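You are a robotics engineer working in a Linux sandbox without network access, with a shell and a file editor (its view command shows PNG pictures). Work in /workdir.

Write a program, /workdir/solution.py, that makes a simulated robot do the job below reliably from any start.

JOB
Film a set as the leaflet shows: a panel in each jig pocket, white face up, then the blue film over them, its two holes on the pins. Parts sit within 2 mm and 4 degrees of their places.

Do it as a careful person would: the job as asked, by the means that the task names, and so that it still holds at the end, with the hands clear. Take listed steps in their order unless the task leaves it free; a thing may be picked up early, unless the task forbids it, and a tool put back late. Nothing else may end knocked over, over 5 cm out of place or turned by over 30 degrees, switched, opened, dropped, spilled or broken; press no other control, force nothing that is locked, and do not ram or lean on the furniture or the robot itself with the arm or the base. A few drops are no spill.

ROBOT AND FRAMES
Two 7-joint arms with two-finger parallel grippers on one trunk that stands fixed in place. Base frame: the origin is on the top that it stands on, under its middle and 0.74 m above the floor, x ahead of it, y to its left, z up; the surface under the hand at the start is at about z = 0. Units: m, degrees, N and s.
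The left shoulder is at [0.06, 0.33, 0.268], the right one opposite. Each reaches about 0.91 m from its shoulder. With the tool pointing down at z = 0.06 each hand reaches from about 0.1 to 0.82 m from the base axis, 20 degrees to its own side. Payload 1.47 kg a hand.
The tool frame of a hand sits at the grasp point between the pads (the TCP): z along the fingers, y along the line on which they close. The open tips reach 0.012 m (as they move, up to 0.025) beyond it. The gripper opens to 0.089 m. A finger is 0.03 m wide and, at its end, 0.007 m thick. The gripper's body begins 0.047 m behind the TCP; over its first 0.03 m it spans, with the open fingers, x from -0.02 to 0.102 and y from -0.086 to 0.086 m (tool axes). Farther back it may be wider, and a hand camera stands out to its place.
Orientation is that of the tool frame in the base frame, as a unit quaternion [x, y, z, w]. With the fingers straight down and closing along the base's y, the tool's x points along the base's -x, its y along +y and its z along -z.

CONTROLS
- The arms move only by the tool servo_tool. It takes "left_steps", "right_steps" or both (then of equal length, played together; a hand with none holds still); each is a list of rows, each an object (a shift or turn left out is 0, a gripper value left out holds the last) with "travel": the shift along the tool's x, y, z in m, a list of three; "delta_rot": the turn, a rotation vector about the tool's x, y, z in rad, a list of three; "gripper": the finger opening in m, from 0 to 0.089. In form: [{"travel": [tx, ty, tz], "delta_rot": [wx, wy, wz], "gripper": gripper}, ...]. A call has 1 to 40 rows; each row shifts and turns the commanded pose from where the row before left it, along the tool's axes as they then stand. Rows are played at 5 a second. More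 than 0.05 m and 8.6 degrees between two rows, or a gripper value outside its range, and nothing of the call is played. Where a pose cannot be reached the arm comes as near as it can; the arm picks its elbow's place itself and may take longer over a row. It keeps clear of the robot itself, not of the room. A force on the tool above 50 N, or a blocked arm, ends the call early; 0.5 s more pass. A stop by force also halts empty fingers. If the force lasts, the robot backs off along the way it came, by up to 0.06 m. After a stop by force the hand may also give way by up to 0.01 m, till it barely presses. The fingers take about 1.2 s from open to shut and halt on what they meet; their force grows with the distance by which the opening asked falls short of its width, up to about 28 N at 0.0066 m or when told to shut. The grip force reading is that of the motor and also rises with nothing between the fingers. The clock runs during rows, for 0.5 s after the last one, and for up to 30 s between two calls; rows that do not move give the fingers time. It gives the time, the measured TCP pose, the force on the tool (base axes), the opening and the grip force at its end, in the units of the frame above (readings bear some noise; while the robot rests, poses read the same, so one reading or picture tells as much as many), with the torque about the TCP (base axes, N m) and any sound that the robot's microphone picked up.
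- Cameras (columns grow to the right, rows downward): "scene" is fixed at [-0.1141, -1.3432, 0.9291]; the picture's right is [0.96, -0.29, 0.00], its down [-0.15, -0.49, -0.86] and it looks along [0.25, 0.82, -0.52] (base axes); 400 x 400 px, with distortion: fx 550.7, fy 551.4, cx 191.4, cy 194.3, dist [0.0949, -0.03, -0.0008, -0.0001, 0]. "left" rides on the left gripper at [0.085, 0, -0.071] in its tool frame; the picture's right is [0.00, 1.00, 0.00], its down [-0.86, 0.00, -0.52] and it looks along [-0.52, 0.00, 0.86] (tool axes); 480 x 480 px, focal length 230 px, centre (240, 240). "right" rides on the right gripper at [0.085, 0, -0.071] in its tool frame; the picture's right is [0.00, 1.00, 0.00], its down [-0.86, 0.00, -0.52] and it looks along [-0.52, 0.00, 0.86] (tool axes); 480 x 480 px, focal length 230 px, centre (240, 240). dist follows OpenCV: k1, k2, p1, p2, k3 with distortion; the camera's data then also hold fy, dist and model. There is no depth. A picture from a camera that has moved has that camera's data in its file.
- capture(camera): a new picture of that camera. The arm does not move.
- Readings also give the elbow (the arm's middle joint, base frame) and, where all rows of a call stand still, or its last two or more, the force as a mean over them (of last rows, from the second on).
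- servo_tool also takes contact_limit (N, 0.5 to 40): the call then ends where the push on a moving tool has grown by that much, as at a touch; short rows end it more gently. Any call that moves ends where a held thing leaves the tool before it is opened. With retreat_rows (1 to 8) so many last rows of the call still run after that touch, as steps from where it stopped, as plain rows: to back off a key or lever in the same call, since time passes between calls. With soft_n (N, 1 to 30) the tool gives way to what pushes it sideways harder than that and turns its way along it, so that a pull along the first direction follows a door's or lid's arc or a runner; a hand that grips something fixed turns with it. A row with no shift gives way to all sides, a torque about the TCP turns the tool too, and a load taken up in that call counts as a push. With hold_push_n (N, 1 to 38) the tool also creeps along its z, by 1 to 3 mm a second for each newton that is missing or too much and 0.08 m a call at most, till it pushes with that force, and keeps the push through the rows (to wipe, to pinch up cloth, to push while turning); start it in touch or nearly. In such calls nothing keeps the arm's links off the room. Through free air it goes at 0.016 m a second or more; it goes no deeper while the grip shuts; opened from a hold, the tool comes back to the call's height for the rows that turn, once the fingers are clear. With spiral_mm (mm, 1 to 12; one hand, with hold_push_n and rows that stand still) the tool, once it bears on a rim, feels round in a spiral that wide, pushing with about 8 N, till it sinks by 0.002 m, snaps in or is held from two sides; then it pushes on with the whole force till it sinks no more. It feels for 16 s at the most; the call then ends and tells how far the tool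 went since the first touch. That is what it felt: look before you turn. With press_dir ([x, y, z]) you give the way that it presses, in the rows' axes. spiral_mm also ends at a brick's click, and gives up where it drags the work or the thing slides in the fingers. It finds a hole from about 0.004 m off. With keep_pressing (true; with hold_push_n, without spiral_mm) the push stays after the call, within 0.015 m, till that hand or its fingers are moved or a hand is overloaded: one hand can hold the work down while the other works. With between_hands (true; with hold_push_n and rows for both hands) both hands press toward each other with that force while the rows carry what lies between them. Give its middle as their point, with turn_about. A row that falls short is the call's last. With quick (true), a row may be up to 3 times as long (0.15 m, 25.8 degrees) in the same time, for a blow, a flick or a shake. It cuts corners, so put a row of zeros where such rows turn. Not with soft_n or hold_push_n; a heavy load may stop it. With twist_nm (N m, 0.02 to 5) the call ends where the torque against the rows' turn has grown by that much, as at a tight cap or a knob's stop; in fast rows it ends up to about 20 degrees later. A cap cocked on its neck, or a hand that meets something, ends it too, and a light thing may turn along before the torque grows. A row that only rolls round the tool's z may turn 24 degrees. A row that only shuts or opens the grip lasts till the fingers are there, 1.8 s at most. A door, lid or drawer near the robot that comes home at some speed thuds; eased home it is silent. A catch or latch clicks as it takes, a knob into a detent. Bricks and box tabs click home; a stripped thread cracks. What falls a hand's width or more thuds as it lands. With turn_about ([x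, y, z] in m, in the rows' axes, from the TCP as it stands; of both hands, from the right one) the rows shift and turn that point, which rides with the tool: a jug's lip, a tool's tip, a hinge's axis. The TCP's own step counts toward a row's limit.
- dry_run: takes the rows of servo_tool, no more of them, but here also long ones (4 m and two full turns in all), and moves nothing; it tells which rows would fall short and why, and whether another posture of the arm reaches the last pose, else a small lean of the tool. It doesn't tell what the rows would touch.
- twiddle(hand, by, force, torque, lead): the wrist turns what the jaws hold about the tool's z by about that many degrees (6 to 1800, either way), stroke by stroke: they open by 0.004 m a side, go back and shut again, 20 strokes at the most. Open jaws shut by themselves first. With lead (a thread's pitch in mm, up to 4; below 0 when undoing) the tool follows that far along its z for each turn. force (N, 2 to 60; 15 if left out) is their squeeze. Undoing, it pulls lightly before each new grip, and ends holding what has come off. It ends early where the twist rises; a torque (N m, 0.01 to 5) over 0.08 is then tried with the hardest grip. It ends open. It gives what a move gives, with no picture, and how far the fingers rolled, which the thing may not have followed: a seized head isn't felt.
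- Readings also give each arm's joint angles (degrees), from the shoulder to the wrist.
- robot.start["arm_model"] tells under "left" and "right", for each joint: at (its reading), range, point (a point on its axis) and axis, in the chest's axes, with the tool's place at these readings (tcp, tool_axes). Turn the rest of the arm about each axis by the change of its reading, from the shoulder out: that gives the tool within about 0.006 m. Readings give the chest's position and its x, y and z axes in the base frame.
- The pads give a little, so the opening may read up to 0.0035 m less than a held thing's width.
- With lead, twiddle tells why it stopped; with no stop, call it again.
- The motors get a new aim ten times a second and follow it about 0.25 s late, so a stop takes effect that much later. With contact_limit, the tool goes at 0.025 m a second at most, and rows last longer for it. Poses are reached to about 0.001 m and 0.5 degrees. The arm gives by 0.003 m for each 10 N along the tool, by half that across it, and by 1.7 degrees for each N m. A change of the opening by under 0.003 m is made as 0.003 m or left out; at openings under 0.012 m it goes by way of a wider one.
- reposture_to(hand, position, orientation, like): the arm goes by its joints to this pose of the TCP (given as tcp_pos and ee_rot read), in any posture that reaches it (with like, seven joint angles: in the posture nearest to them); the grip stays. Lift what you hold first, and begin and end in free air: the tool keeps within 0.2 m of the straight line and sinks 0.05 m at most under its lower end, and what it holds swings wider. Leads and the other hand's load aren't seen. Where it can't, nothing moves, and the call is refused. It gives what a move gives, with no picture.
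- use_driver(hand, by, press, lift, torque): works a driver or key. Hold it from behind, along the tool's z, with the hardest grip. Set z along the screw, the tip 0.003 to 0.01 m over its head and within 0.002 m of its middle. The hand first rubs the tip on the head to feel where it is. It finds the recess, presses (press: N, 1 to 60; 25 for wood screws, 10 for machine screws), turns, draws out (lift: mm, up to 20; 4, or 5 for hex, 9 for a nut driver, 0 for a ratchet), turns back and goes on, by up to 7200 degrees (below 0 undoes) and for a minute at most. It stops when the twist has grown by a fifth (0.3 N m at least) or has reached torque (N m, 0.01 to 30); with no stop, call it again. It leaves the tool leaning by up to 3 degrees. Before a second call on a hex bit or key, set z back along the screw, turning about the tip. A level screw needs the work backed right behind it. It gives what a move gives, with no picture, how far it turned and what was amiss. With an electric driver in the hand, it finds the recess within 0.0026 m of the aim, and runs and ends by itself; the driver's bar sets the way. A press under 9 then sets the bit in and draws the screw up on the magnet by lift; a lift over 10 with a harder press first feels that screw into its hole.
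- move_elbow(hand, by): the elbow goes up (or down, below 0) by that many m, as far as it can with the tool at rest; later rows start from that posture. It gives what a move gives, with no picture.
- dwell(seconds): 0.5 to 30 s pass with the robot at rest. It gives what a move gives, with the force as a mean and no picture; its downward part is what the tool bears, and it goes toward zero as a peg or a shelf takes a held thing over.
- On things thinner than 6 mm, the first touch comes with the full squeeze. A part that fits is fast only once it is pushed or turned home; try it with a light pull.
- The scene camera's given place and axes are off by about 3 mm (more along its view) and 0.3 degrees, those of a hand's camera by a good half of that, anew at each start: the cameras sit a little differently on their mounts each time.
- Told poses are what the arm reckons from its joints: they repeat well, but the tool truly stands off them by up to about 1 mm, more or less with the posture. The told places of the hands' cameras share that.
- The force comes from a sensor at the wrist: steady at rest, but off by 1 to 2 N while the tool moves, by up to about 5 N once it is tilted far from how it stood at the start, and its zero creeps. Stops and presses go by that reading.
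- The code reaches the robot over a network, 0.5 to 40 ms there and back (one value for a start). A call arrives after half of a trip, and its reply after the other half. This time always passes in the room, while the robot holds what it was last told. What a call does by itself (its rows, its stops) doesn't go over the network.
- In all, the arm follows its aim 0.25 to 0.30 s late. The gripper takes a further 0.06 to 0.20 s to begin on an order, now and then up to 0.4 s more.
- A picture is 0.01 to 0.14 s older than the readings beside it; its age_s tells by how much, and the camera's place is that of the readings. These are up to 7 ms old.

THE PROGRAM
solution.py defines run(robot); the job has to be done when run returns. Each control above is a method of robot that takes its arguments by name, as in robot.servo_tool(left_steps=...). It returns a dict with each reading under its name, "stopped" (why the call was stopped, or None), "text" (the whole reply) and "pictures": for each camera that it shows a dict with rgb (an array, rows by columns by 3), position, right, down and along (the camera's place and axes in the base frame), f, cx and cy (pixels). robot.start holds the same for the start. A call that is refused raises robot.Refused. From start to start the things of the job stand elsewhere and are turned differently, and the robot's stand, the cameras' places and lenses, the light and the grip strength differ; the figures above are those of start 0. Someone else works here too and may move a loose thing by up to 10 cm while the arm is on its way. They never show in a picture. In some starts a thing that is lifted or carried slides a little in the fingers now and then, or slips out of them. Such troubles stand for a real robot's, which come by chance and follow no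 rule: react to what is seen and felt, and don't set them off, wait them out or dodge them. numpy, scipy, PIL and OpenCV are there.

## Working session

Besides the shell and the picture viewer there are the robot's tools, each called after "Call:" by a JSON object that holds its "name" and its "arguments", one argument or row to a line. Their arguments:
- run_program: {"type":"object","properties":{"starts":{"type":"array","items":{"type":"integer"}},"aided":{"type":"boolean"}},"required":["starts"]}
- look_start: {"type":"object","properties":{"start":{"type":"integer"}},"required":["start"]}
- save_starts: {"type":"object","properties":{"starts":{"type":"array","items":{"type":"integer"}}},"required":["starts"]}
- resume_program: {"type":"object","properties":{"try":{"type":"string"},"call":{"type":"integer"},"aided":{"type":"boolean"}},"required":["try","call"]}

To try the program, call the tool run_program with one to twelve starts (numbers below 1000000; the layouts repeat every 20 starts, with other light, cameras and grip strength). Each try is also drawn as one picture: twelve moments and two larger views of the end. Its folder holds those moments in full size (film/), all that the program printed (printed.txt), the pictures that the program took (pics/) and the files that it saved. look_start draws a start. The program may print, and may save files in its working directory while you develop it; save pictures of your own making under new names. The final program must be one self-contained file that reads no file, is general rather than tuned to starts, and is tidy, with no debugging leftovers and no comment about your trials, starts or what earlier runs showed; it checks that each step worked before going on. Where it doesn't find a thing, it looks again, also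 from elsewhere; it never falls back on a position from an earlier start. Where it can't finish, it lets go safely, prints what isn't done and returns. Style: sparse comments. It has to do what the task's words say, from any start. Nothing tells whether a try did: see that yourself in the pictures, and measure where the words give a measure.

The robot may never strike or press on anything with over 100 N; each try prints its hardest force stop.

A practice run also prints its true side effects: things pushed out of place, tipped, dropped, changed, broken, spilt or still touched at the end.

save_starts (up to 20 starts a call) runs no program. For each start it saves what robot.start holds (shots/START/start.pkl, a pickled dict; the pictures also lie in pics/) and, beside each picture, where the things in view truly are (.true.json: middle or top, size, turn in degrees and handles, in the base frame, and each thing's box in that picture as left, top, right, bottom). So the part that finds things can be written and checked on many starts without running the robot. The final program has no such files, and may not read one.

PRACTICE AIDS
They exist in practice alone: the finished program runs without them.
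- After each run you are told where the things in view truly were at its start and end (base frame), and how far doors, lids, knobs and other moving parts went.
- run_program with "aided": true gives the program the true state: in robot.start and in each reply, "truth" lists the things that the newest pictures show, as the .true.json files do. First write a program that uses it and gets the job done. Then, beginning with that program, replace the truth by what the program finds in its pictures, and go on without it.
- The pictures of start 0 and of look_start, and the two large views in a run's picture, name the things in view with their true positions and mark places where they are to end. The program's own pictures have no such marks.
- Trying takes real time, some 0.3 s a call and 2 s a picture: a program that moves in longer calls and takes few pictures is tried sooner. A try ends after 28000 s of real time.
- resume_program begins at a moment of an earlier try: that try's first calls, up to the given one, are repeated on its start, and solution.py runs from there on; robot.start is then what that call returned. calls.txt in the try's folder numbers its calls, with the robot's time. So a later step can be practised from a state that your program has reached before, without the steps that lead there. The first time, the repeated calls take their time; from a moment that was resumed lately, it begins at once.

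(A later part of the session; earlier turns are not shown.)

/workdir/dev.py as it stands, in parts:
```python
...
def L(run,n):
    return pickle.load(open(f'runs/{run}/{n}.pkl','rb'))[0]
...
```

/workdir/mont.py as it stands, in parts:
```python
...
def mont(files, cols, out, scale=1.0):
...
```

View /workdir/v/a.png

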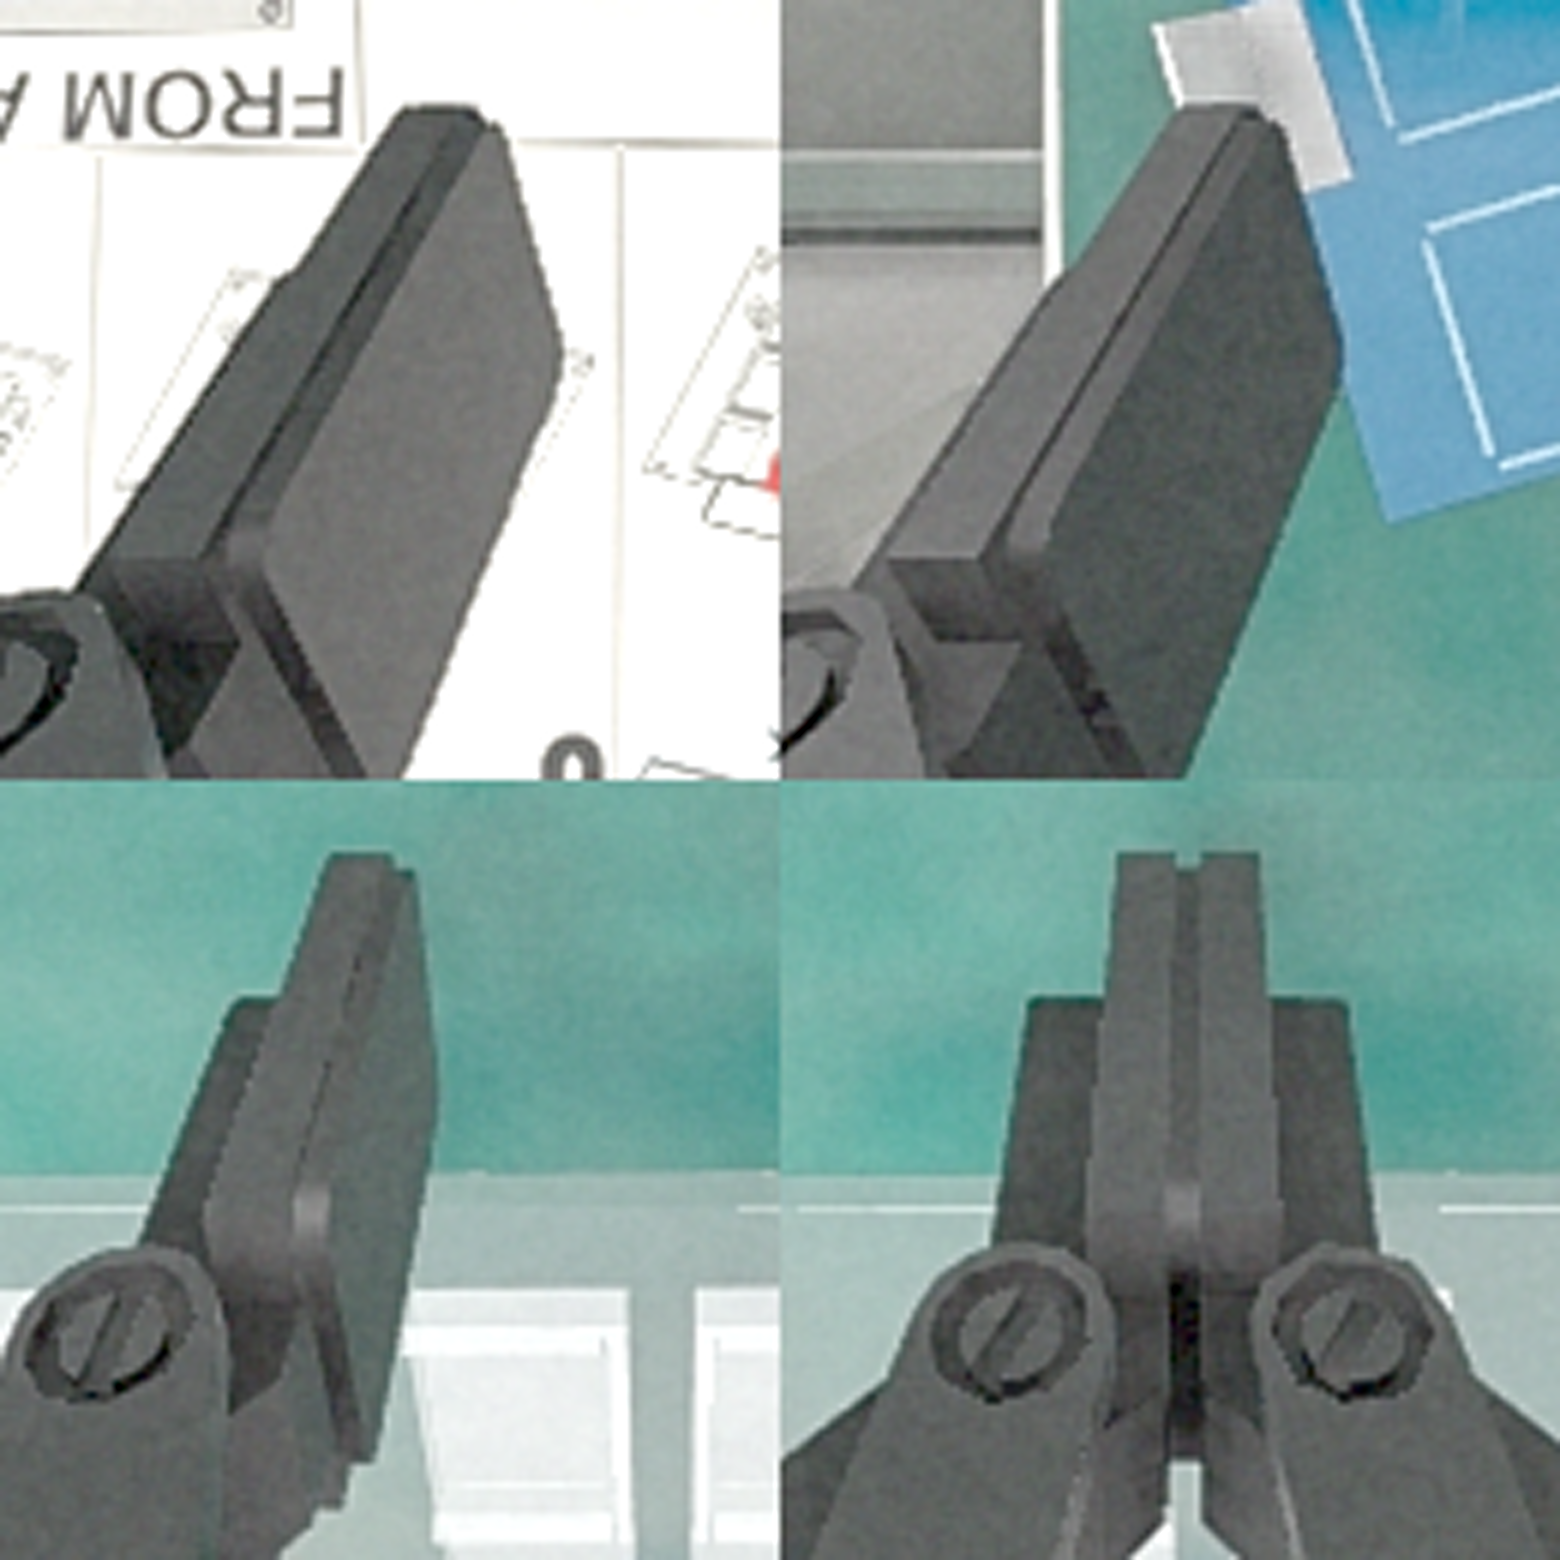

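View /workdir/v/b.png

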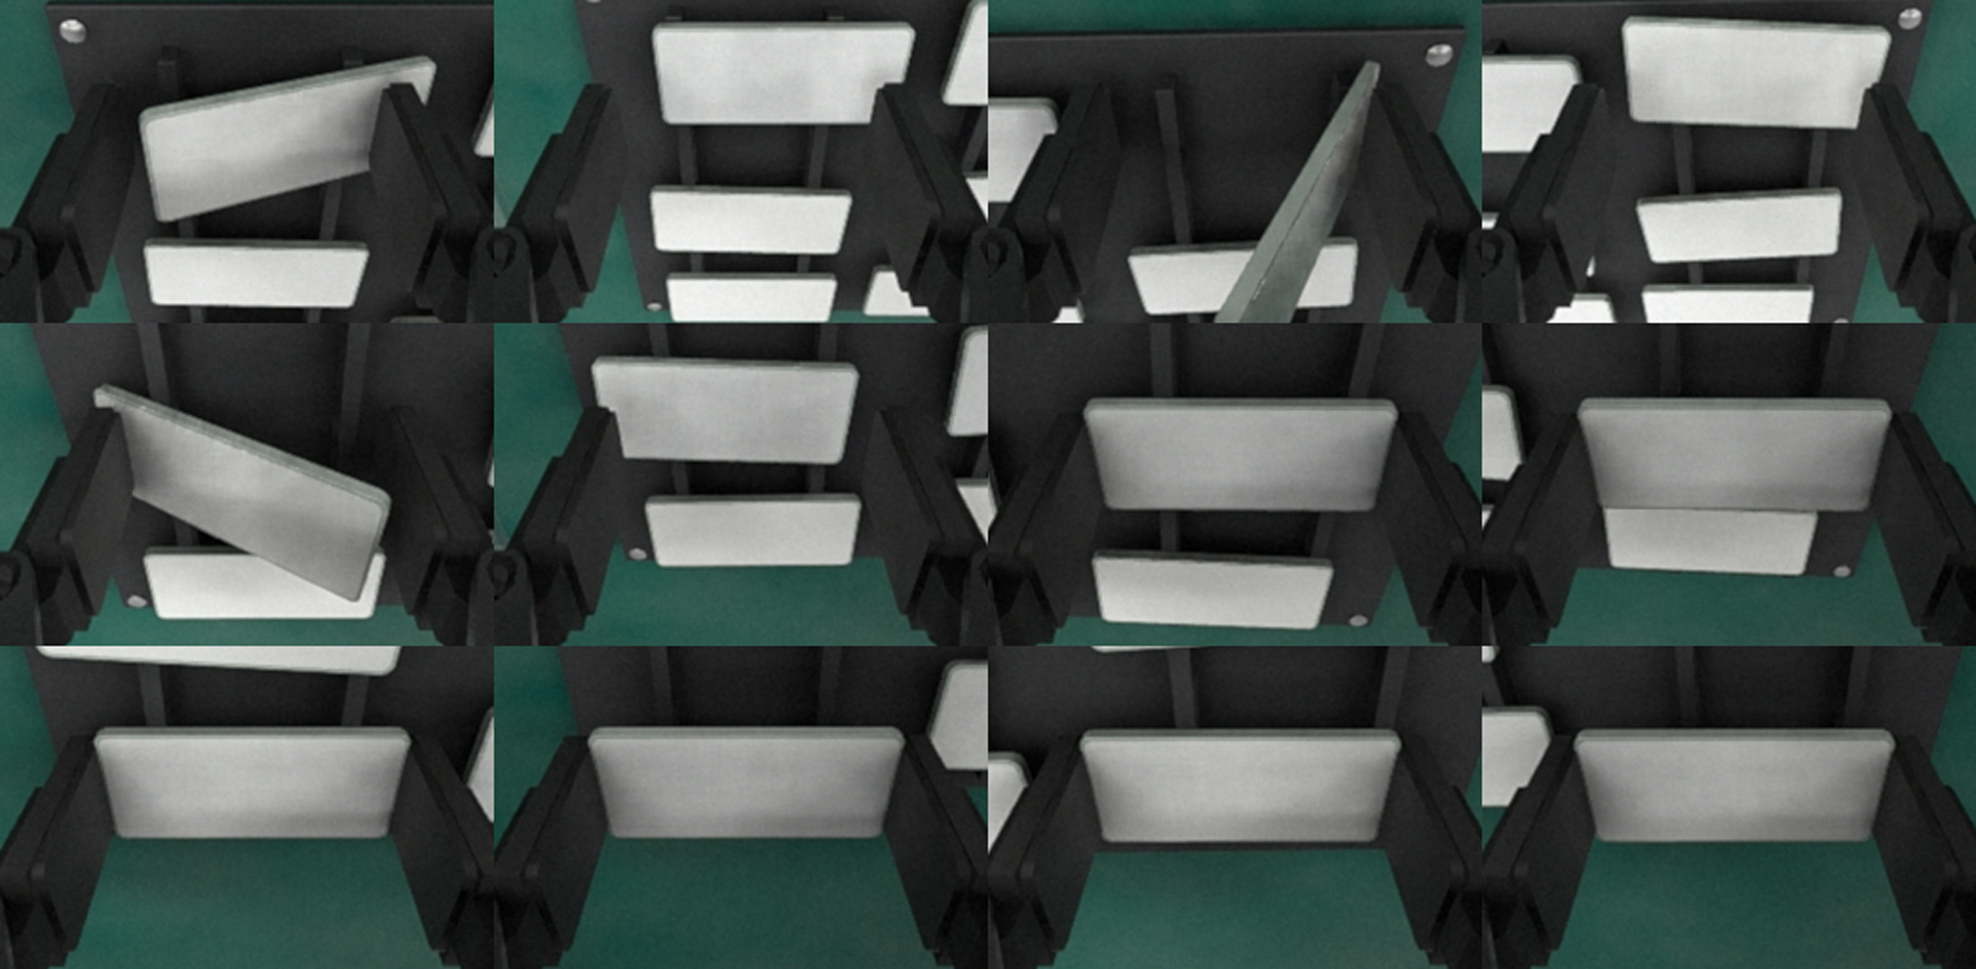

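```bash
cd /workdir && ls && ls runs && cat parts/view.py && cat parts/jig.py
```

```text
dev.py
mont.py
parts
pics
runs
shots
solution.py
start0
t1.py
t2.py
v
002_start6
003_start6
004_start6
005_start6
006_start6
007_start6
"""Lays six light panels into the jig's pockets, then the blue film over them on the jig's pins."""
import cv2
import numpy as np
from scipy.ndimage import gaussian_filter1d
from scipy.optimize import least_squares
from scipy.spatial.transform import Rotation as Rot

UP = np.array([0.0, 0.0, 1.0])
CAMERA_PLACE = np.array([0.085, 0.0, -0.071])
CAMERA_AXES = np.array([[0, 1, 0], [-0.8563, 0, -0.5165], [-0.5165, 0, 0.8563]])


def turn(yaw):
    return Rot.from_euler('z', yaw, degrees=True)


def down(yaw=0.0, pitch=0.0, roll=0.0):
    """Tool orientation with the fingers down; at yaw 0 the camera is on the robot's side."""
    return turn(yaw) * Rot.from_quat([0, 1, 0, 0]) * Rot.from_euler('YX', [pitch, roll], degrees=True)


def wrap(angle, period=360.0):
    return (angle + period / 2) % period - period / 2


def place(pose, points):
    """Points of a level thing at pose (x, y, z, yaw), in the base frame."""
    return turn(pose[3]).apply(points) + np.asarray(pose[:3])


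def tip_reach(opening):
    """How far the fingertips stand out beyond the TCP."""
    return np.sqrt(0.0539 ** 2 - (opening / 2 - 0.0095) ** 2) - 0.0287


def box_corners(xs, ys, zs):
    return np.array([[x, y, z] for x in xs for y in ys for z in zs], float)


class View:
    """A hand camera's picture. `mount` corrects the told camera: shift in mm, turn in degrees."""

    def __init__(self, pic, opening, mount=np.zeros(6)):
        self.rgb = np.ascontiguousarray(pic['rgb'][:, :, :3])
        self.grey = self.rgb.min(axis=2).astype(np.float32)
        self.f, self.centre = pic['f'], np.array([pic['cx'], pic['cy']]) - 0.5
        self.told = np.array(pic['position'], float), np.array([pic['right'], pic['down'], pic['along']], float)
        self.rot = Rot.from_matrix(self.told[1].T @ CAMERA_AXES)
        self.tcp = self.told[0] - self.rot.apply(CAMERA_PLACE)
        self.opening = opening
        self.set_mount(mount)
        self.free = self.unhidden()

    def set_mount(self, mount):
        position, axes = self.told
        self.pos = position + mount[:3] @ axes / 1000
        self.axes = Rot.from_rotvec(mount[3:], degrees=True).as_matrix().T @ axes

    def project(self, points):
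        local = (np.asarray(points) - self.pos) @ self.axes.T
        return self.centre + self.f * local[..., :2] / np.maximum(local[..., 2:], 1e-4)

    def ray(self, pixel):
        flat = (np.asarray(pixel, float) - self.centre) / self.f
        return np.concatenate([flat, np.ones_like(flat[..., :1])], axis=-1) @ self.axes

    def on_plane(self, pixel, z):
        ray = self.ray(pixel)
        return self.pos + ray * (z - self.pos[2]) / np.minimum(ray[..., 2:], -1e-3)

    def outline(self, points):
        """Mask of the pixels that the convex hull of some points covers."""
        mask = np.zeros(self.grey.shape, np.uint8)
        hull = cv2.convexHull(np.clip(self.project(points), -5000, 5000).round().astype(np.int32))
        return cv2.fillConvexPoly(mask, hull, 1) > 0

    def unhidden(self):
        half, tip = self.opening / 2, tip_reach(self.opening)
        hidden = np.zeros(self.grey.shape, bool)
        hidden[392:] = True
        for side in (-1, 1):
            for ys, zs in (((half - 0.003, half + 0.010), (tip - 0.05, tip + 0.002)),
                           ((half - 0.003, half + 0.016), (tip - 0.05, tip - 0.015)),
                           ((half - 0.003, half + 0.024), (tip - 0.06, tip - 0.035)),
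                           ((half, 0.09), (tip - 0.075, tip - 0.055))):
                part = box_corners((-0.017, 0.018), side * np.array(ys), zs)
                hidden |= self.outline(self.tcp + self.rot.apply(part))
        return (~hidden).astype(np.float32)

    def sample(self, image, points):
        pixels = self.project(points).astype(np.float32)
        return cv2.remap(image, pixels[..., 0], pixels[..., 1], cv2.INTER_LINEAR)


class Grid:
    """A level raster in the base frame: rows run along its x, columns along its y."""

    def __init__(self, pose, half, cell):
        self.pose, self.cell = np.array(pose, float), cell
        self.middle = np.round(np.array(half) / cell)
        rows, cols = np.indices((2 * self.middle + 1).astype(int))
        self.points = self.at(rows.ravel(), cols.ravel()).reshape(*rows.shape, 3)

    def at(self, row, col):
        return place(self.pose, np.stack([row - self.middle[0], col - self.middle[1], 0 * row], axis=-1) * self.cell)


def find_edges(view, image, points, normals, reach, least, free=None):
    """Seeks a fall in brightness along each normal: which have one, its pixel and its direction there."""
    count = 31
    offsets = np.linspace(-reach, reach, count)
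    lines = points[:, None] + normals[:, None] * offsets[None, :, None]
    along = np.cross(normals, UP)[:, None] * 0.0008
    profile = np.mean([view.sample(image, lines + k * along) for k in (-1, 0, 1)], axis=0)
    seen = view.sample(view.free if free is None else free, lines).min(axis=1) > 0.99
    fall = -gaussian_filter1d(profile, 1.5, axis=1, order=1, mode='nearest')
    peak = fall.argmax(axis=1)
    weight = np.maximum(fall - 0.5 * fall.max(axis=1, keepdims=True), 0) + 1e-9
    weight *= np.abs(np.arange(count) - peak[:, None]) <= 6
    found = points + normals * (weight @ offsets / weight.sum(axis=1))[:, None]
    good = seen & (peak > 1) & (peak < count - 2) & (profile[:, :4].mean(axis=1) - profile[:, -4:].mean(axis=1) > least)
    pixels = view.project(found)
    tangent = view.project(found + along[:, 0]) - pixels
    across = tangent[:, ::-1] * [1, -1] / (np.linalg.norm(tangent, axis=1, keepdims=True) + 1e-9)
    return good, pixels, across


def rectangle_edges(half_x, half_y, margin, spacing):
    """Points along the four sides of a level rectangle, with their outward normals."""
    points, normals = [], []
    for axis, (out, length) in enumerate(((half_x, half_y), (half_y, half_x))):
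        for side in (-1, 1):
            for s in np.linspace(margin - length, length - margin, int(2 * (length - margin) / spacing) + 1):
                point, normal = np.zeros(3), np.zeros(3)
                point[axis], point[1 - axis], normal[axis] = side * out, s, side
                points.append(point)
                normals.append(normal)
    return np.array(points), np.array(normals)


# The jig: x runs away from the robot, z from the table. Each pocket is two lipped blocks.
POCKETS = np.array([[x, y, 0.015] for x in (0.056, 0.0, -0.056) for y in (0.0465, -0.0465)])
PLATE_TOP, FLOOR, LIP = 0.006, 0.012, 0.0144
BLOCK = (0.0225, 0.014)
PANEL = np.array([0.019, 0.0385, 0.003])  # half width, half length, thickness


def jig_edges():
    points, normals, tops = [], [], []
    for pocket in POCKETS:
        for side in (-1, 1):
            p, n = rectangle_edges(*BLOCK, 0.004, 0.004)
            points.append(p + [pocket[0], pocket[1] + side * 2 * BLOCK[1], 0])
            normals.append(n)
            tops.append(np.where(n[:, 1] == -side, FLOOR, LIP))
    return np.concatenate(points), np.concatenate(normals), np.concatenate(tops)


def match(grid, image, seen, template):
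    """Best score of a template of signed weights over a raster, and where its middle then lies."""
    total = np.zeros(image.shape, np.float32)
    usable = np.ones(image.shape, bool)
    for sign in (1, -1):
        part = (sign * template > 0).astype(np.float32)
        count = cv2.filter2D(seen, -1, part, borderType=cv2.BORDER_CONSTANT)
        total += sign * cv2.filter2D(image * seen, -1, part, borderType=cv2.BORDER_CONSTANT) / np.maximum(count, 1)
        usable &= count > 0.5 * part.sum()
    total[~usable] = -1
    row, col = np.unravel_index(total.argmax(), total.shape)
    return total[row, col], grid.at(row, col)


def mosaic(views, grid, channel):
    """Mean of a channel of some views on a raster, and where any of them sees it."""
    weights = [(view.sample(view.free, grid.points) > 0.99).astype(np.float32) for view in views]
    total = sum(view.sample(channel(view), grid.points) * w for view, w in zip(views, weights))
    return total / np.maximum(sum(weights), 1), np.minimum(sum(weights), 1)


def spot_jig(view):
    """Rough pose of the jig from the pattern of its pale blocks, with the score of that pattern."""
    best = (-1, None)
    u, v = np.meshgrid(np.arange(-44, 45) * 0.002, np.arange(-48, 49) * 0.002, indexing='ij')
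    off_u, off_v = (np.abs(wrap(u, 0.056)), np.abs(np.abs(np.abs(v) - 0.0465) - 0.028))
    template = np.where((off_u < 0.020) & (off_v < 0.012), 1.0, np.where((off_u > 0.025) | (off_v > 0.016), -1.0, 0))
    for yaw in sorted(range(-24, 25, 4), key=abs):
        grid = Grid((0.32, -0.03, FLOOR, yaw), (0.3, 0.45), 0.002)
        image, seen = mosaic([view], grid, lambda view: np.log(np.clip(view.grey, 45, 190)))
        score, middle = match(grid, image, seen, template)
        if score > best[0]:
            best = (score, np.array([middle[0], middle[1], 0.0, yaw]))
    return best


def fit_jig(view, pose, reaches=(0.003, 0.002), hidden=None):
    """The jig's pose as this view has it, or None."""
    points, normals, tops = jig_edges()
    free = view.free if hidden is None else view.free * ~hidden
    pose = np.array(pose, float)
    for reach in reaches:
        outward = turn(pose[3]).apply(normals)
        facing = ((view.pos - place(pose, points)) * outward).sum(axis=1) > 0
        points[:, 2] = np.where(facing, PLATE_TOP, tops)
        good, pixels, across = find_edges(view, view.grey, place(pose, points), outward, reach, 18, free)
        if min((good & (normals[:, axis] != 0)).sum() for axis in (0, 1)) < 15:
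            return None
        fit = least_squares(lambda q: ((view.project(place(q, points[good])) - pixels[good]) * across[good]).sum(axis=1),
                            pose, loss='cauchy', f_scale=0.4, x_scale=[0.001, 0.001, 0.001, 1])
        pose = fit.x
    return pose if np.median(np.abs(fit.fun)) < 0.6 and abs(pose[2]) < 0.008 else None


def spot_panels(view, middle, half):
    """Poses of the white panel faces in a patch of the table."""
    grid = Grid((middle[0], middle[1], POCKETS[0, 2], 0), half, 0.001)
    image, seen = mosaic([view], grid, lambda view: view.grey)
    found = []
    for level in (0.62, 0.8, 0.9):
        white = ((image > level * np.percentile(image[seen > 0], 99)) & (seen > 0)).astype(np.uint8)
        white = cv2.morphologyEx(white, cv2.MORPH_OPEN, np.ones((5, 5), np.uint8))
        for contour in cv2.findContours(white, cv2.RETR_EXTERNAL, cv2.CHAIN_APPROX_SIMPLE)[0]:
            (col, row), (width, length), angle = cv2.minAreaRect(contour)
            if width > length:
                width, length, angle = length, width, angle + 90
            if 30 < width < 45 and 64 < length < 86 and cv2.contourArea(contour) > 0.85 * width * length:
                pose = np.append(grid.at(row, col), wrap(90 - angle, 180))
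                if all(np.linalg.norm(pose[:2] - other[:2]) > 0.02 for other in found):
                    found.append(pose)
    return found


def fit_panel(view, pose, reaches=(0.004, 0.002), firm=0.1, least=25):
    """Pose of a panel's top face, or None; `firm` weighs the height given, per mm."""
    points, normals = rectangle_edges(PANEL[0], PANEL[1], 0.005, 0.002)
    given, pose = pose[2], np.array(pose, float)
    for reach in reaches:
        good, pixels, across = find_edges(view, view.grey, place(pose, points), turn(pose[3]).apply(normals), reach, least)
        if good.sum() < 25:
            return None
        fit = least_squares(lambda q: np.append(((view.project(place(q, points[good])) - pixels[good]) * across[good]).sum(axis=1),
                                                (q[2] - given) * 1000 * firm),
                            pose, loss='soft_l1', f_scale=0.5, x_scale=[0.001, 0.001, 0.001, 1])
        pose = fit.x
    return pose if np.median(np.abs(fit.fun)) < 0.8 else None
```

```bash
cd /workdir && cat parts/motion.py && cat parts/rec.py && cat dev.py && cat mont.py && ls shots/6 shots/6/pics && cat shots/6/pics/*scene*.true.json
```

```text
SHOULDER = {'left': np.array([0.06, 0.33]), 'right': np.array([0.06, -0.33])}
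OPEN = 0.089


class Arms:
    """Moves the hands in the base frame, keeping track of the pose that each was last told."""

    def __init__(self, robot):
        self.robot, self.state = robot, robot.start
        self.aim = {hand: self.pose(hand) for hand in SHOULDER}

    def pose(self, hand):
        return np.array(self.state[hand + '_tcp_pos']), Rot.from_quat(self.state[hand + '_ee_rot'])

    def force(self, hand):
        return np.array(self.state[hand + '_force'])

    def opening(self, hand):
        return self.state[hand + '_gripper_width']

    def look(self, hand):
        return View(self.robot.capture(camera=hand)['pictures'][hand], self.opening(hand))

    def rows(self, hand, path):
        rows, (position, rot) = [], self.aim[hand]
        for next_position, next_rot in path:
            rows.append({'travel': rot.inv().apply(next_position - position).tolist(),
                         'delta_rot': (rot.inv() * next_rot).as_rotvec().tolist()})
            position, rot = next_position, next_rot
        return rows

    def play(self, paths, **options):
        """Follows a list of close poses for one hand or both. False if a call was stopped."""
        for first in range(0, len(next(iter(paths.values()))), 40):
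            parts = {hand: path[first:first + 40] for hand, path in paths.items()}
            self.state = self.robot.servo_tool(**{hand + '_steps': self.rows(hand, part) for hand, part in parts.items()}, **options)
            for hand, part in parts.items():
                self.update_aim(hand, *part[-1])
            if self.state['stopped']:
                return False
        return True

    def update_aim(self, hand, position, rot):
        now, now_rot = self.pose(hand)
        loaded = np.linalg.norm(self.force(hand)) > 2.5
        if self.state['stopped'] or (np.linalg.norm(now - position) > 0.004 and not loaded):
            self.aim[hand] = now, now_rot
        else:
            gain = 0.0 if loaded else 0.5
            self.aim[hand] = position + gain * (now - position), rot * Rot.from_rotvec(gain * (rot.inv() * now_rot).as_rotvec())

    def line(self, goals, step=0.04, **options):
        """Moves one hand or both straight to (position, orientation)."""
        spans = {hand: (np.asarray(position) - self.aim[hand][0], (self.aim[hand][1].inv() * rot).as_rotvec())
                 for hand, (position, rot) in goals.items()}
        count = int(max(max(np.linalg.norm(shift) / step, np.linalg.norm(spin) / 0.13) for shift, spin in spans.values())) + 1
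        return self.play({hand: [(self.aim[hand][0] + shift * t, self.aim[hand][1] * Rot.from_rotvec(spin * t))
                                 for t in np.arange(1, count + 1) / count]
                          for hand, (shift, spin) in spans.items()}, **options)

    def go(self, hand, position, rot, step=0.04, **options):
        return self.line({hand: (position, rot)}, step, **options)

    def settle(self, hand, position, rot, within=(0.0004, 0.0004, 0.0004), tries=8):
        """Repeats a move until the joints, which go in small jumps, leave the tool close to the pose."""
        for _ in range(tries):
            self.go(hand, position, rot)
            now, now_rot = self.pose(hand)
            if (np.abs(now - position) <= within).all() and (now_rot.inv() * rot).magnitude() < np.radians(0.3):
                break

    def grip(self, openings):
        self.state = self.robot.servo_tool(**{hand + '_steps': [{'gripper': width}, {}] for hand, width in openings.items()})


import pickle
_look = Arms.look
_count = [0]
def _rec(self, hand):
    import sys
    pic = self.robot.capture(camera=hand)['pictures'][hand]
    name = f'v{_count[0]:03d}_{hand}_{sys._getframe(1).f_code.co_name}'
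    _count[0] += 1
    pickle.dump((pic, self.opening(hand)), open(name + '.pkl', 'wb'))
    print('  [view]', name)
    return View(pic, self.opening(hand))
Arms.look = _rec
np.set_printoptions(suppress=True, precision=2, linewidth=200)
def mm(p): return None if p is None else np.array(p) * ([1000, 1000, 1000, 1][:len(p)])
import pickle,cv2,glob,numpy as np,json
from mont import mont
def L(run,n):
    return pickle.load(open(f'runs/{run}/{n}.pkl','rb'))[0]
def proj(pic,P):
    d=np.asarray(P,float)-pic['position']
    z=d@pic['along']
    return np.stack([pic['cx']+pic['f']*(d@pic['right'])/z,pic['cy']+pic['f']*(d@pic['down'])/z],-1)
def ortho(pic,x0,x1,y0,y1,z,res,grid=0.01):
    xs=np.arange(x1,x0,-res); ys=np.arange(y1,y0,-res)
    X,Y=np.meshgrid(xs,ys,indexing='ij')
    uv=proj(pic,np.stack([X,Y,np.full_like(X,z)],-1)).astype(np.float32)
    im=cv2.remap(np.ascontiguousarray(pic['rgb'][:,:,::-1]),uv[...,0]-.5,uv[...,1]-.5,cv2.INTER_CUBIC)
    if grid:
        for x in np.arange(np.ceil(x0/grid)*grid,x1,grid):
            r=int(round((x1-x)/res)); cv2.line(im,(0,r),(12,r),(0,255,255),1); cv2.putText(im,f'{x*1000:.0f}',(14,r+4),0,.35,(0,255,255))
            for y in np.arange(np.ceil(y0/grid)*grid,y1,grid):
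                c=int(round((y1-y)/res)); im[max(r-1,0):r+1,max(c-1,0):c+1]=(0,0,255)
        for y in np.arange(np.ceil(y0/grid)*grid,y1,grid):
            c=int(round((y1-y)/res)); cv2.line(im,(c,0),(c,12),(0,255,255),1); cv2.putText(im,f'{y*1000:.0f}',(c-10,24),0,.35,(0,255,255))
    return im
import cv2, numpy as np, sys
def mont(files, cols, out, scale=1.0):
    ims=[cv2.imread(f) if isinstance(f,str) else f for f in files]
    h=max(i.shape[0] for i in ims); w=max(i.shape[1] for i in ims)
    rows=(len(ims)+cols-1)//cols
    M=np.zeros((rows*h,cols*w,3),np.uint8)
    for k,i in enumerate(ims):
        M[k//cols*h:k//cols*h+i.shape[0],k%cols*w:k%cols*w+i.shape[1]]=i
    if scale!=1: M=cv2.resize(M,None,fx=scale,fy=scale,interpolation=cv2.INTER_CUBIC if scale>1 else cv2.INTER_AREA)
    cv2.imwrite(out,M)
if __name__=='__main__':
    mont(sys.argv[4:],int(sys.argv[2]),sys.argv[1],float(sys.argv[3]))
shots/6:
pics
start.pkl

shots/6/pics:
000_left.json
000_left.png
000_left.true.json
000_right.json
000_right.png
000_right.true.json
000_scene.json
000_scene.png
000_scene.true.json
{"time_s": 0.0, "things": [{"name": "framed light panel", "centre": [0.411, 0.292, 0.014], "size": [0.077, 0.038, 0.003], "yaw": -91.0, "tilt": 0, "foot_top_z": [0.012, 0.015], "box": [52, 112, 73, 127]}, {"name": "framed light panel", "centre": [0.417, 0.199, 0.014], "size": [0.077, 0.038, 0.003], "yaw": -90.0, "tilt": 0, "foot_top_z": [0.012, 0.015], "box": [67, 124, 89, 139]}, {"name": "framed light panel", "centre": [0.347, 0.299, 0.014], "size": [0.077, 0.038, 0.003], "yaw": -87.0, "tilt": 0, "foot_top_z": [0.012, 0.015], "box": [31, 118, 54, 132]}, {"name": "framed light panel", "centre": [0.357, 0.198, 0.014], "size": [0.077, 0.038, 0.003], "yaw": -92.0, "tilt": 0, "foot_top_z": [0.012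, 0.015], "box": [49, 130, 71, 146]}, {"name": "framed light panel", "centre": [0.274, 0.298, 0.014], "size": [0.077, 0.038, 0.003], "yaw": -91.0, "tilt": 0, "foot_top_z": [0.012, 0.015], "box": [11, 125, 30, 140]}, {"name": "framed light panel", "centre": [0.282, 0.197, 0.014], "size": [0.077, 0.038, 0.003], "yaw": -90.0, "tilt": 0, "foot_top_z": [0.012, 0.015], "box": [24, 138, 48, 156]}, {"name": "blue tabbed film", "centre": [0.522, -0.535, 0.013], "size": [0.212, 0.16, 0.026], "yaw": -73.0, "tilt": 0, "foot_top_z": [0.0, 0.026], "box": [213, 222, 332, 310]}, {"name": "filming leaflet", "centre": [0.584, -0.137, 0.133], "size": [0.42, 0.193, 0.265], "yaw": -89.0, "tilt": 0, "foot_top_z": [0.0, 0.265], "box": [118, 47, 265, 221]}]}
```

View /workdir/start0/pics/000_scene.png

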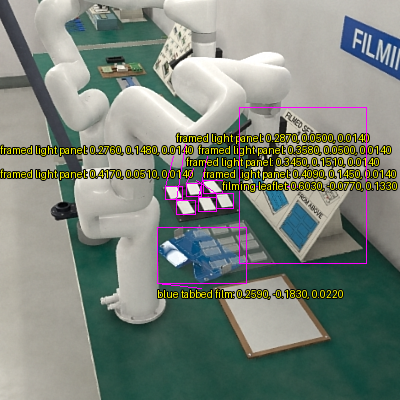

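```bash
cd /workdir && cat solution.py | tail -60; ls runs/*; ls v; python3 - <<'E'
import json,pickle
for s in range(20):
    d=json.load(open(f'shots/{s}/pics/000_scene.true.json'))
    st=pickle.load(open(f'shots/{s}/start.pkl','rb'))
    f=[t for t in d['things'] if 'film' in t['name'] and 'leaflet' not in t['name']]
    l=[t for t in d['things'] if 'leaflet' in t['name']]
    print(s,[ (t['centre'],t['yaw'],t['foot_top_z']) for t in f],[(t['centre'],t['yaw']) for t in l], st['left_tcp_pos'],st['right_tcp_pos'])
E
```

```text
                                 for t in np.arange(1, count + 1) / count]
                          for hand, (shift, spin) in spans.items()}, **options)

    def go(self, hand, position, rot, step=0.04, **options):
        return self.line({hand: (position, rot)}, step, **options)

    def settle(self, hand, position, rot, within=(0.0004, 0.0004, 0.0004), tries=8):
        """Repeats a move until the joints, which go in small jumps, leave the tool close to the pose."""
        for _ in range(tries):
            self.go(hand, position, rot)
            now, now_rot = self.pose(hand)
            if (np.abs(now - position) <= within).all() and (now_rot.inv() * rot).magnitude() < np.radians(0.3):
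                break

    def grip(self, openings):
        self.state = self.robot.servo_tool(**{hand + '_steps': [{'gripper': width}, {}] for hand, width in openings.items()})


import pickle
_look = Arms.look
_count = [0]
def _rec(self, hand):
    import sys
    pic = self.robot.capture(camera=hand)['pictures'][hand]
    name = f'v{_count[0]:03d}_{hand}_{sys._getframe(1).f_code.co_name}'
    _count[0] += 1
    pickle.dump((pic, self.opening(hand)), open(name + '.pkl', 'wb'))
    print('  [view]', name)
    return View(pic, self.opening(hand))
Arms.look = _rec
np.set_printoptions(suppress=True, precision=2, linewidth=200)
def mm(p): return None if p is None else np.array(p) * ([1000, 1000, 1000, 1][:len(p)])

def run(robot):
    a = Arms(robot); h = 'left'
    a.go('right', [0.3, -0.3, 0.3], down())
    P = [(0.282, 0.197, 0), (0.274, 0.298, -1), (0.357, 0.198, -2), (0.347, 0.299, 3), (0.417, 0.199, 0), (0.411, 0.292, -1)]
    for (x, y, yaw), bite in zip(P, (1.5, 2.2, 3.0, 4.0, 5.0, 6.5)):
        print('=====', bite)
        R = down(yaw)
        a.go(h, [x, y, 0.06], R)
        a.grip({h: 0.036})
        a.settle(h, np.array([x, y, 0.043]), R, (0.001, 0.001, 0.001))
        a.go(h, [x, y, 0.035], R, step=0.0004, contact_limit=2.0)
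        top = a.pose(h)[0][2] - tip_reach(a.opening(h)); print('top', top, a.force(h), a.pose(h)[1].as_quat())
        a.go(h, [x, y, 0.045], R)
        a.grip({h: 0.085})
        z = top - bite / 1000 + tip_reach(0.076)
        a.settle(h, np.array([x, y, z]), R, (0.0007, 0.0007, 0.0002))
        print('at', mm(a.pose(h)[0]), z)
        for w in (0.076, 0.073, 0.070, 0.067):
            a.grip({h: w}); print('grip', w, a.opening(h), a.state[h + '_gripper_force'], a.force(h), mm(a.pose(h)[0]), a.state['stopped'])
            if a.state[h + '_gripper_force'] > 8: break
        a.look(h)
        a.go(h, [x, y, z + 0.02], R, step=0.01); print('up', a.opening(h), a.state[h + '_gripper_force'], a.force(h), a.state['stopped'])
        a.look(h)
        a.go(h, [x, y, z + 0.0005], R, step=0.005)
        a.grip({h: 0.085})
        a.go(h, [x, y, 0.06], R)
    a.go(h, [0.2, 0.1, 0.2], down())
runs/002_start6:
pics

runs/003_start6:
calls.txt
film
film.png
film0.pkl
film1.pkl
film2.pkl
jig0.pkl
jig1.pkl
jig2.pkl
jig3.pkl
jig4.pkl
leaf0.pkl
leaf1.pkl
leaf2.pkl
leaf3.pkl
leaf4.pkl
pics
printed.txt
solution.py
tray0.pkl
tray1.pkl

runs/004_start6:
calls.txt
film
film.png
hl.pkl
hs.pkl
lay0.pkl
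lay1.pkl
lay2.pkl
lay3.pkl
lay4.pkl
lay5.pkl
lift0.pkl
lift1.pkl
lift2.pkl
lift3.pkl
lift4.pkl
liftl0.pkl
liftl1.pkl
liftl2.pkl
liftl3.pkl
liftl4.pkl
lifts0.pkl
lifts1.pkl
lifts2.pkl
lifts3.pkl
lifts4.pkl
low0.pkl
low1.pkl
low2.pkl
pics
printed.txt
solution.py
tab0.pkl
tab1.pkl
tab2.pkl
w0.pkl
w20.pkl
w40.pkl
w60.pkl
w80.pkl
w89.pkl

runs/005_start6:
calls.txt
film
film.png
pics
printed.txt
solution.py

runs/006_start6:
calls.txt
film
film.png
pics
printed.txt
solution.py
v000_left_run.pkl
v001_left_run.pkl
v002_left_run.pkl
v003_left_run.pkl
v004_left_run.pkl
v005_left_run.pkl
v006_left_run.pkl
v007_left_run.pkl
v008_left_run.pkl
v009_left_run.pkl
v010_left_run.pkl
v011_left_run.pkl
v012_left_run.pkl
v013_left_run.pkl
v014_left_run.pkl
v015_left_run.pkl
v016_left_run.pkl
v017_left_run.pkl
v018_left_run.pkl
v019_left_run.pkl
v020_left_run.pkl
v021_left_run.pkl
v022_left_run.pkl
v023_left_run.pkl
v024_left_run.pkl
v025_left_run.pkl
v026_left_run.pkl
v027_left_run.pkl
v028_left_run.pkl
v029_left_run.pkl
v030_left_run.pkl
v031_left_run.pkl
v032_left_run.pkl
v033_left_run.pkl
v034_left_run.pkl

runs/007_start6:
calls.txt
film
film.png
pics
printed.txt
solution.py
v000_left_run.pkl
v001_left_run.pkl
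v002_left_run.pkl
v003_left_run.pkl
v004_left_run.pkl
v005_left_run.pkl
v006_left_run.pkl
v007_left_run.pkl
v008_left_run.pkl
v009_left_run.pkl
v010_left_run.pkl
v011_left_run.pkl
a.png
b.png
c.png
0 [([0.259, -0.183, 0.022], -69.0, [0.0, 0.045])] [([0.603, -0.077, 0.133], -88.0)] [0.4007, 0.2314, 0.3248] [0.422, -0.1906, 0.2679]
1 [([0.216, -0.538, 0.013], 99.0, [0.0, 0.026])] [([0.592, -0.114, 0.133], -97.0)] [0.3733, 0.2736, 0.3433] [0.5272, -0.072, 0.2677]
2 [([0.618, -0.46, 0.013], -6.0, [0.0, 0.026])] [([0.625, -0.052, 0.133], -89.0)] [0.4166, 0.2022, 0.3091] [0.4481, -0.1152, 0.2597]
3 [([0.153, -0.578, 0.013], 125.0, [0.0, 0.026])] [([0.61, -0.172, 0.133], -91.0)] [0.3811, 0.091, 0.2937] [0.3826, -0.2601, 0.3484]
4 [([0.194, -0.142, 0.015], -103.0, [0.0, 0.031])] [([0.576, 0.062, 0.133], -90.0)] [0.3267, 0.4496, 0.2432] [0.3871, 0.0591, 0.2949]
5 [([0.171, -0.493, 0.017], -10.0, [0.0, 0.034])] [([0.582, -0.263, 0.133], -92.0)] [0.4372, 0.152, 0.2705] [0.417, -0.2011, 0.2441]
6 [([0.522, -0.535, 0.013], -73.0, [0.0, 0.026])] [([0.584, -0.137, 0.133], -89.0)] [0.5398, 0.3141, 0.2486] [0.4389, -0.1459, 0.2508]
7 [([0.595, -0.35, 0.013], 155.0, [0.0, 0.026])] [([0.616, 0.171, 0.133], -92.0)] [0.1864, 0.7098, 0.3521] [0.4625, 0.0068, 0.3453]
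8 [([0.022, -0.554, 0.013], 149.0, [0.0, 0.026])] [([0.521, -0.139, 0.133], -90.0)] [0.4632, 0.0015, 0.2499] [0.4003, -0.4496, 0.3263]
9 [([0.554, -0.449, 0.013], -154.0, [0.0, 0.026])] [([0.575, -0.023, 0.133], -92.0)] [0.4187, 0.304, 0.2936] [0.3764, -0.1064, 0.3248]
10 [([0.03, -0.561, 0.013], -135.0, [0.0, 0.026])] [([0.533, -0.071, 0.133], -95.0)] [0.4451, 0.1265, 0.2516] [0.365, -0.1431, 0.3432]
11 [([0.56, -0.441, 0.013], -44.0, [0.0, 0.026])] [([0.573, 0.04, 0.133], -91.0)] [0.4646, 0.4414, 0.2766] [0.3863, -0.0658, 0.2982]
12 [([0.166, -0.55, 0.013], -71.0, [0.0, 0.026])] [([0.586, -0.151, 0.133], -95.0)] [0.4584, 0.0628, 0.2697] [0.4571, -0.303, 0.2448]
13 [([0.222, -0.357, 0.015], 95.0, [0.0, 0.03])] [([0.574, 0.011, 0.133], -89.0)] [0.3583, 0.4268, 0.3525] [0.4622, -0.0056, 0.2937]
14 [([0.409, -0.361, 0.016], -7.0, [0.0, 0.033])] [([0.487, 0.015, 0.133], -91.0)] [0.4925, 0.38, 0.2551] [0.4622, 0.0186, 0.2467]
15 [([0.465, -0.599, 0.013], -2.0, [0.0, 0.026])] [([0.595, -0.096, 0.133], -89.0)] [0.4237, 0.186, 0.2502] [0.3779, -0.1034, 0.3211]
16 [([0.436, -0.498, 0.013], -160.0, [0.0, 0.026])] [([0.606, -0.019, 0.133], -88.0)] [0.4341, 0.4246, 0.3328] [0.388, -0.0529, 0.2957]
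17 [([0.021, -0.545, 0.013], 133.0, [0.0, 0.026])] [([0.551, -0.078, 0.133], -85.0)] [0.4322, 0.1664, 0.2537] [0.4784, -0.285, 0.2596]
18 [([0.145, -0.473, 0.016], 2.0, [0.0, 0.032])] [([0.581, -0.099, 0.133], -88.0)] [0.4307, 0.1697, 0.3056] [0.4331, -0.2942, 0.2629]
19 [([-0.013, -0.539, 0.013], -34.0, [0.0, 0.026])] [([0.488, -0.019, 0.133], -86.0)] [0.4592, 0.3232, 0.2536] [0.3667, -0.1386, 0.3075]
```

```bash
cd /workdir && python3 - <<'E'
from dev import *
ims=[L('003_start6',n)['rgb'][:,:,::-1] for n in ('leaf1','leaf2','leaf3','jig0','jig2','jig4')]
mont(ims,3,'v/a.png',1.2)
E
```

```text
(no output)
```

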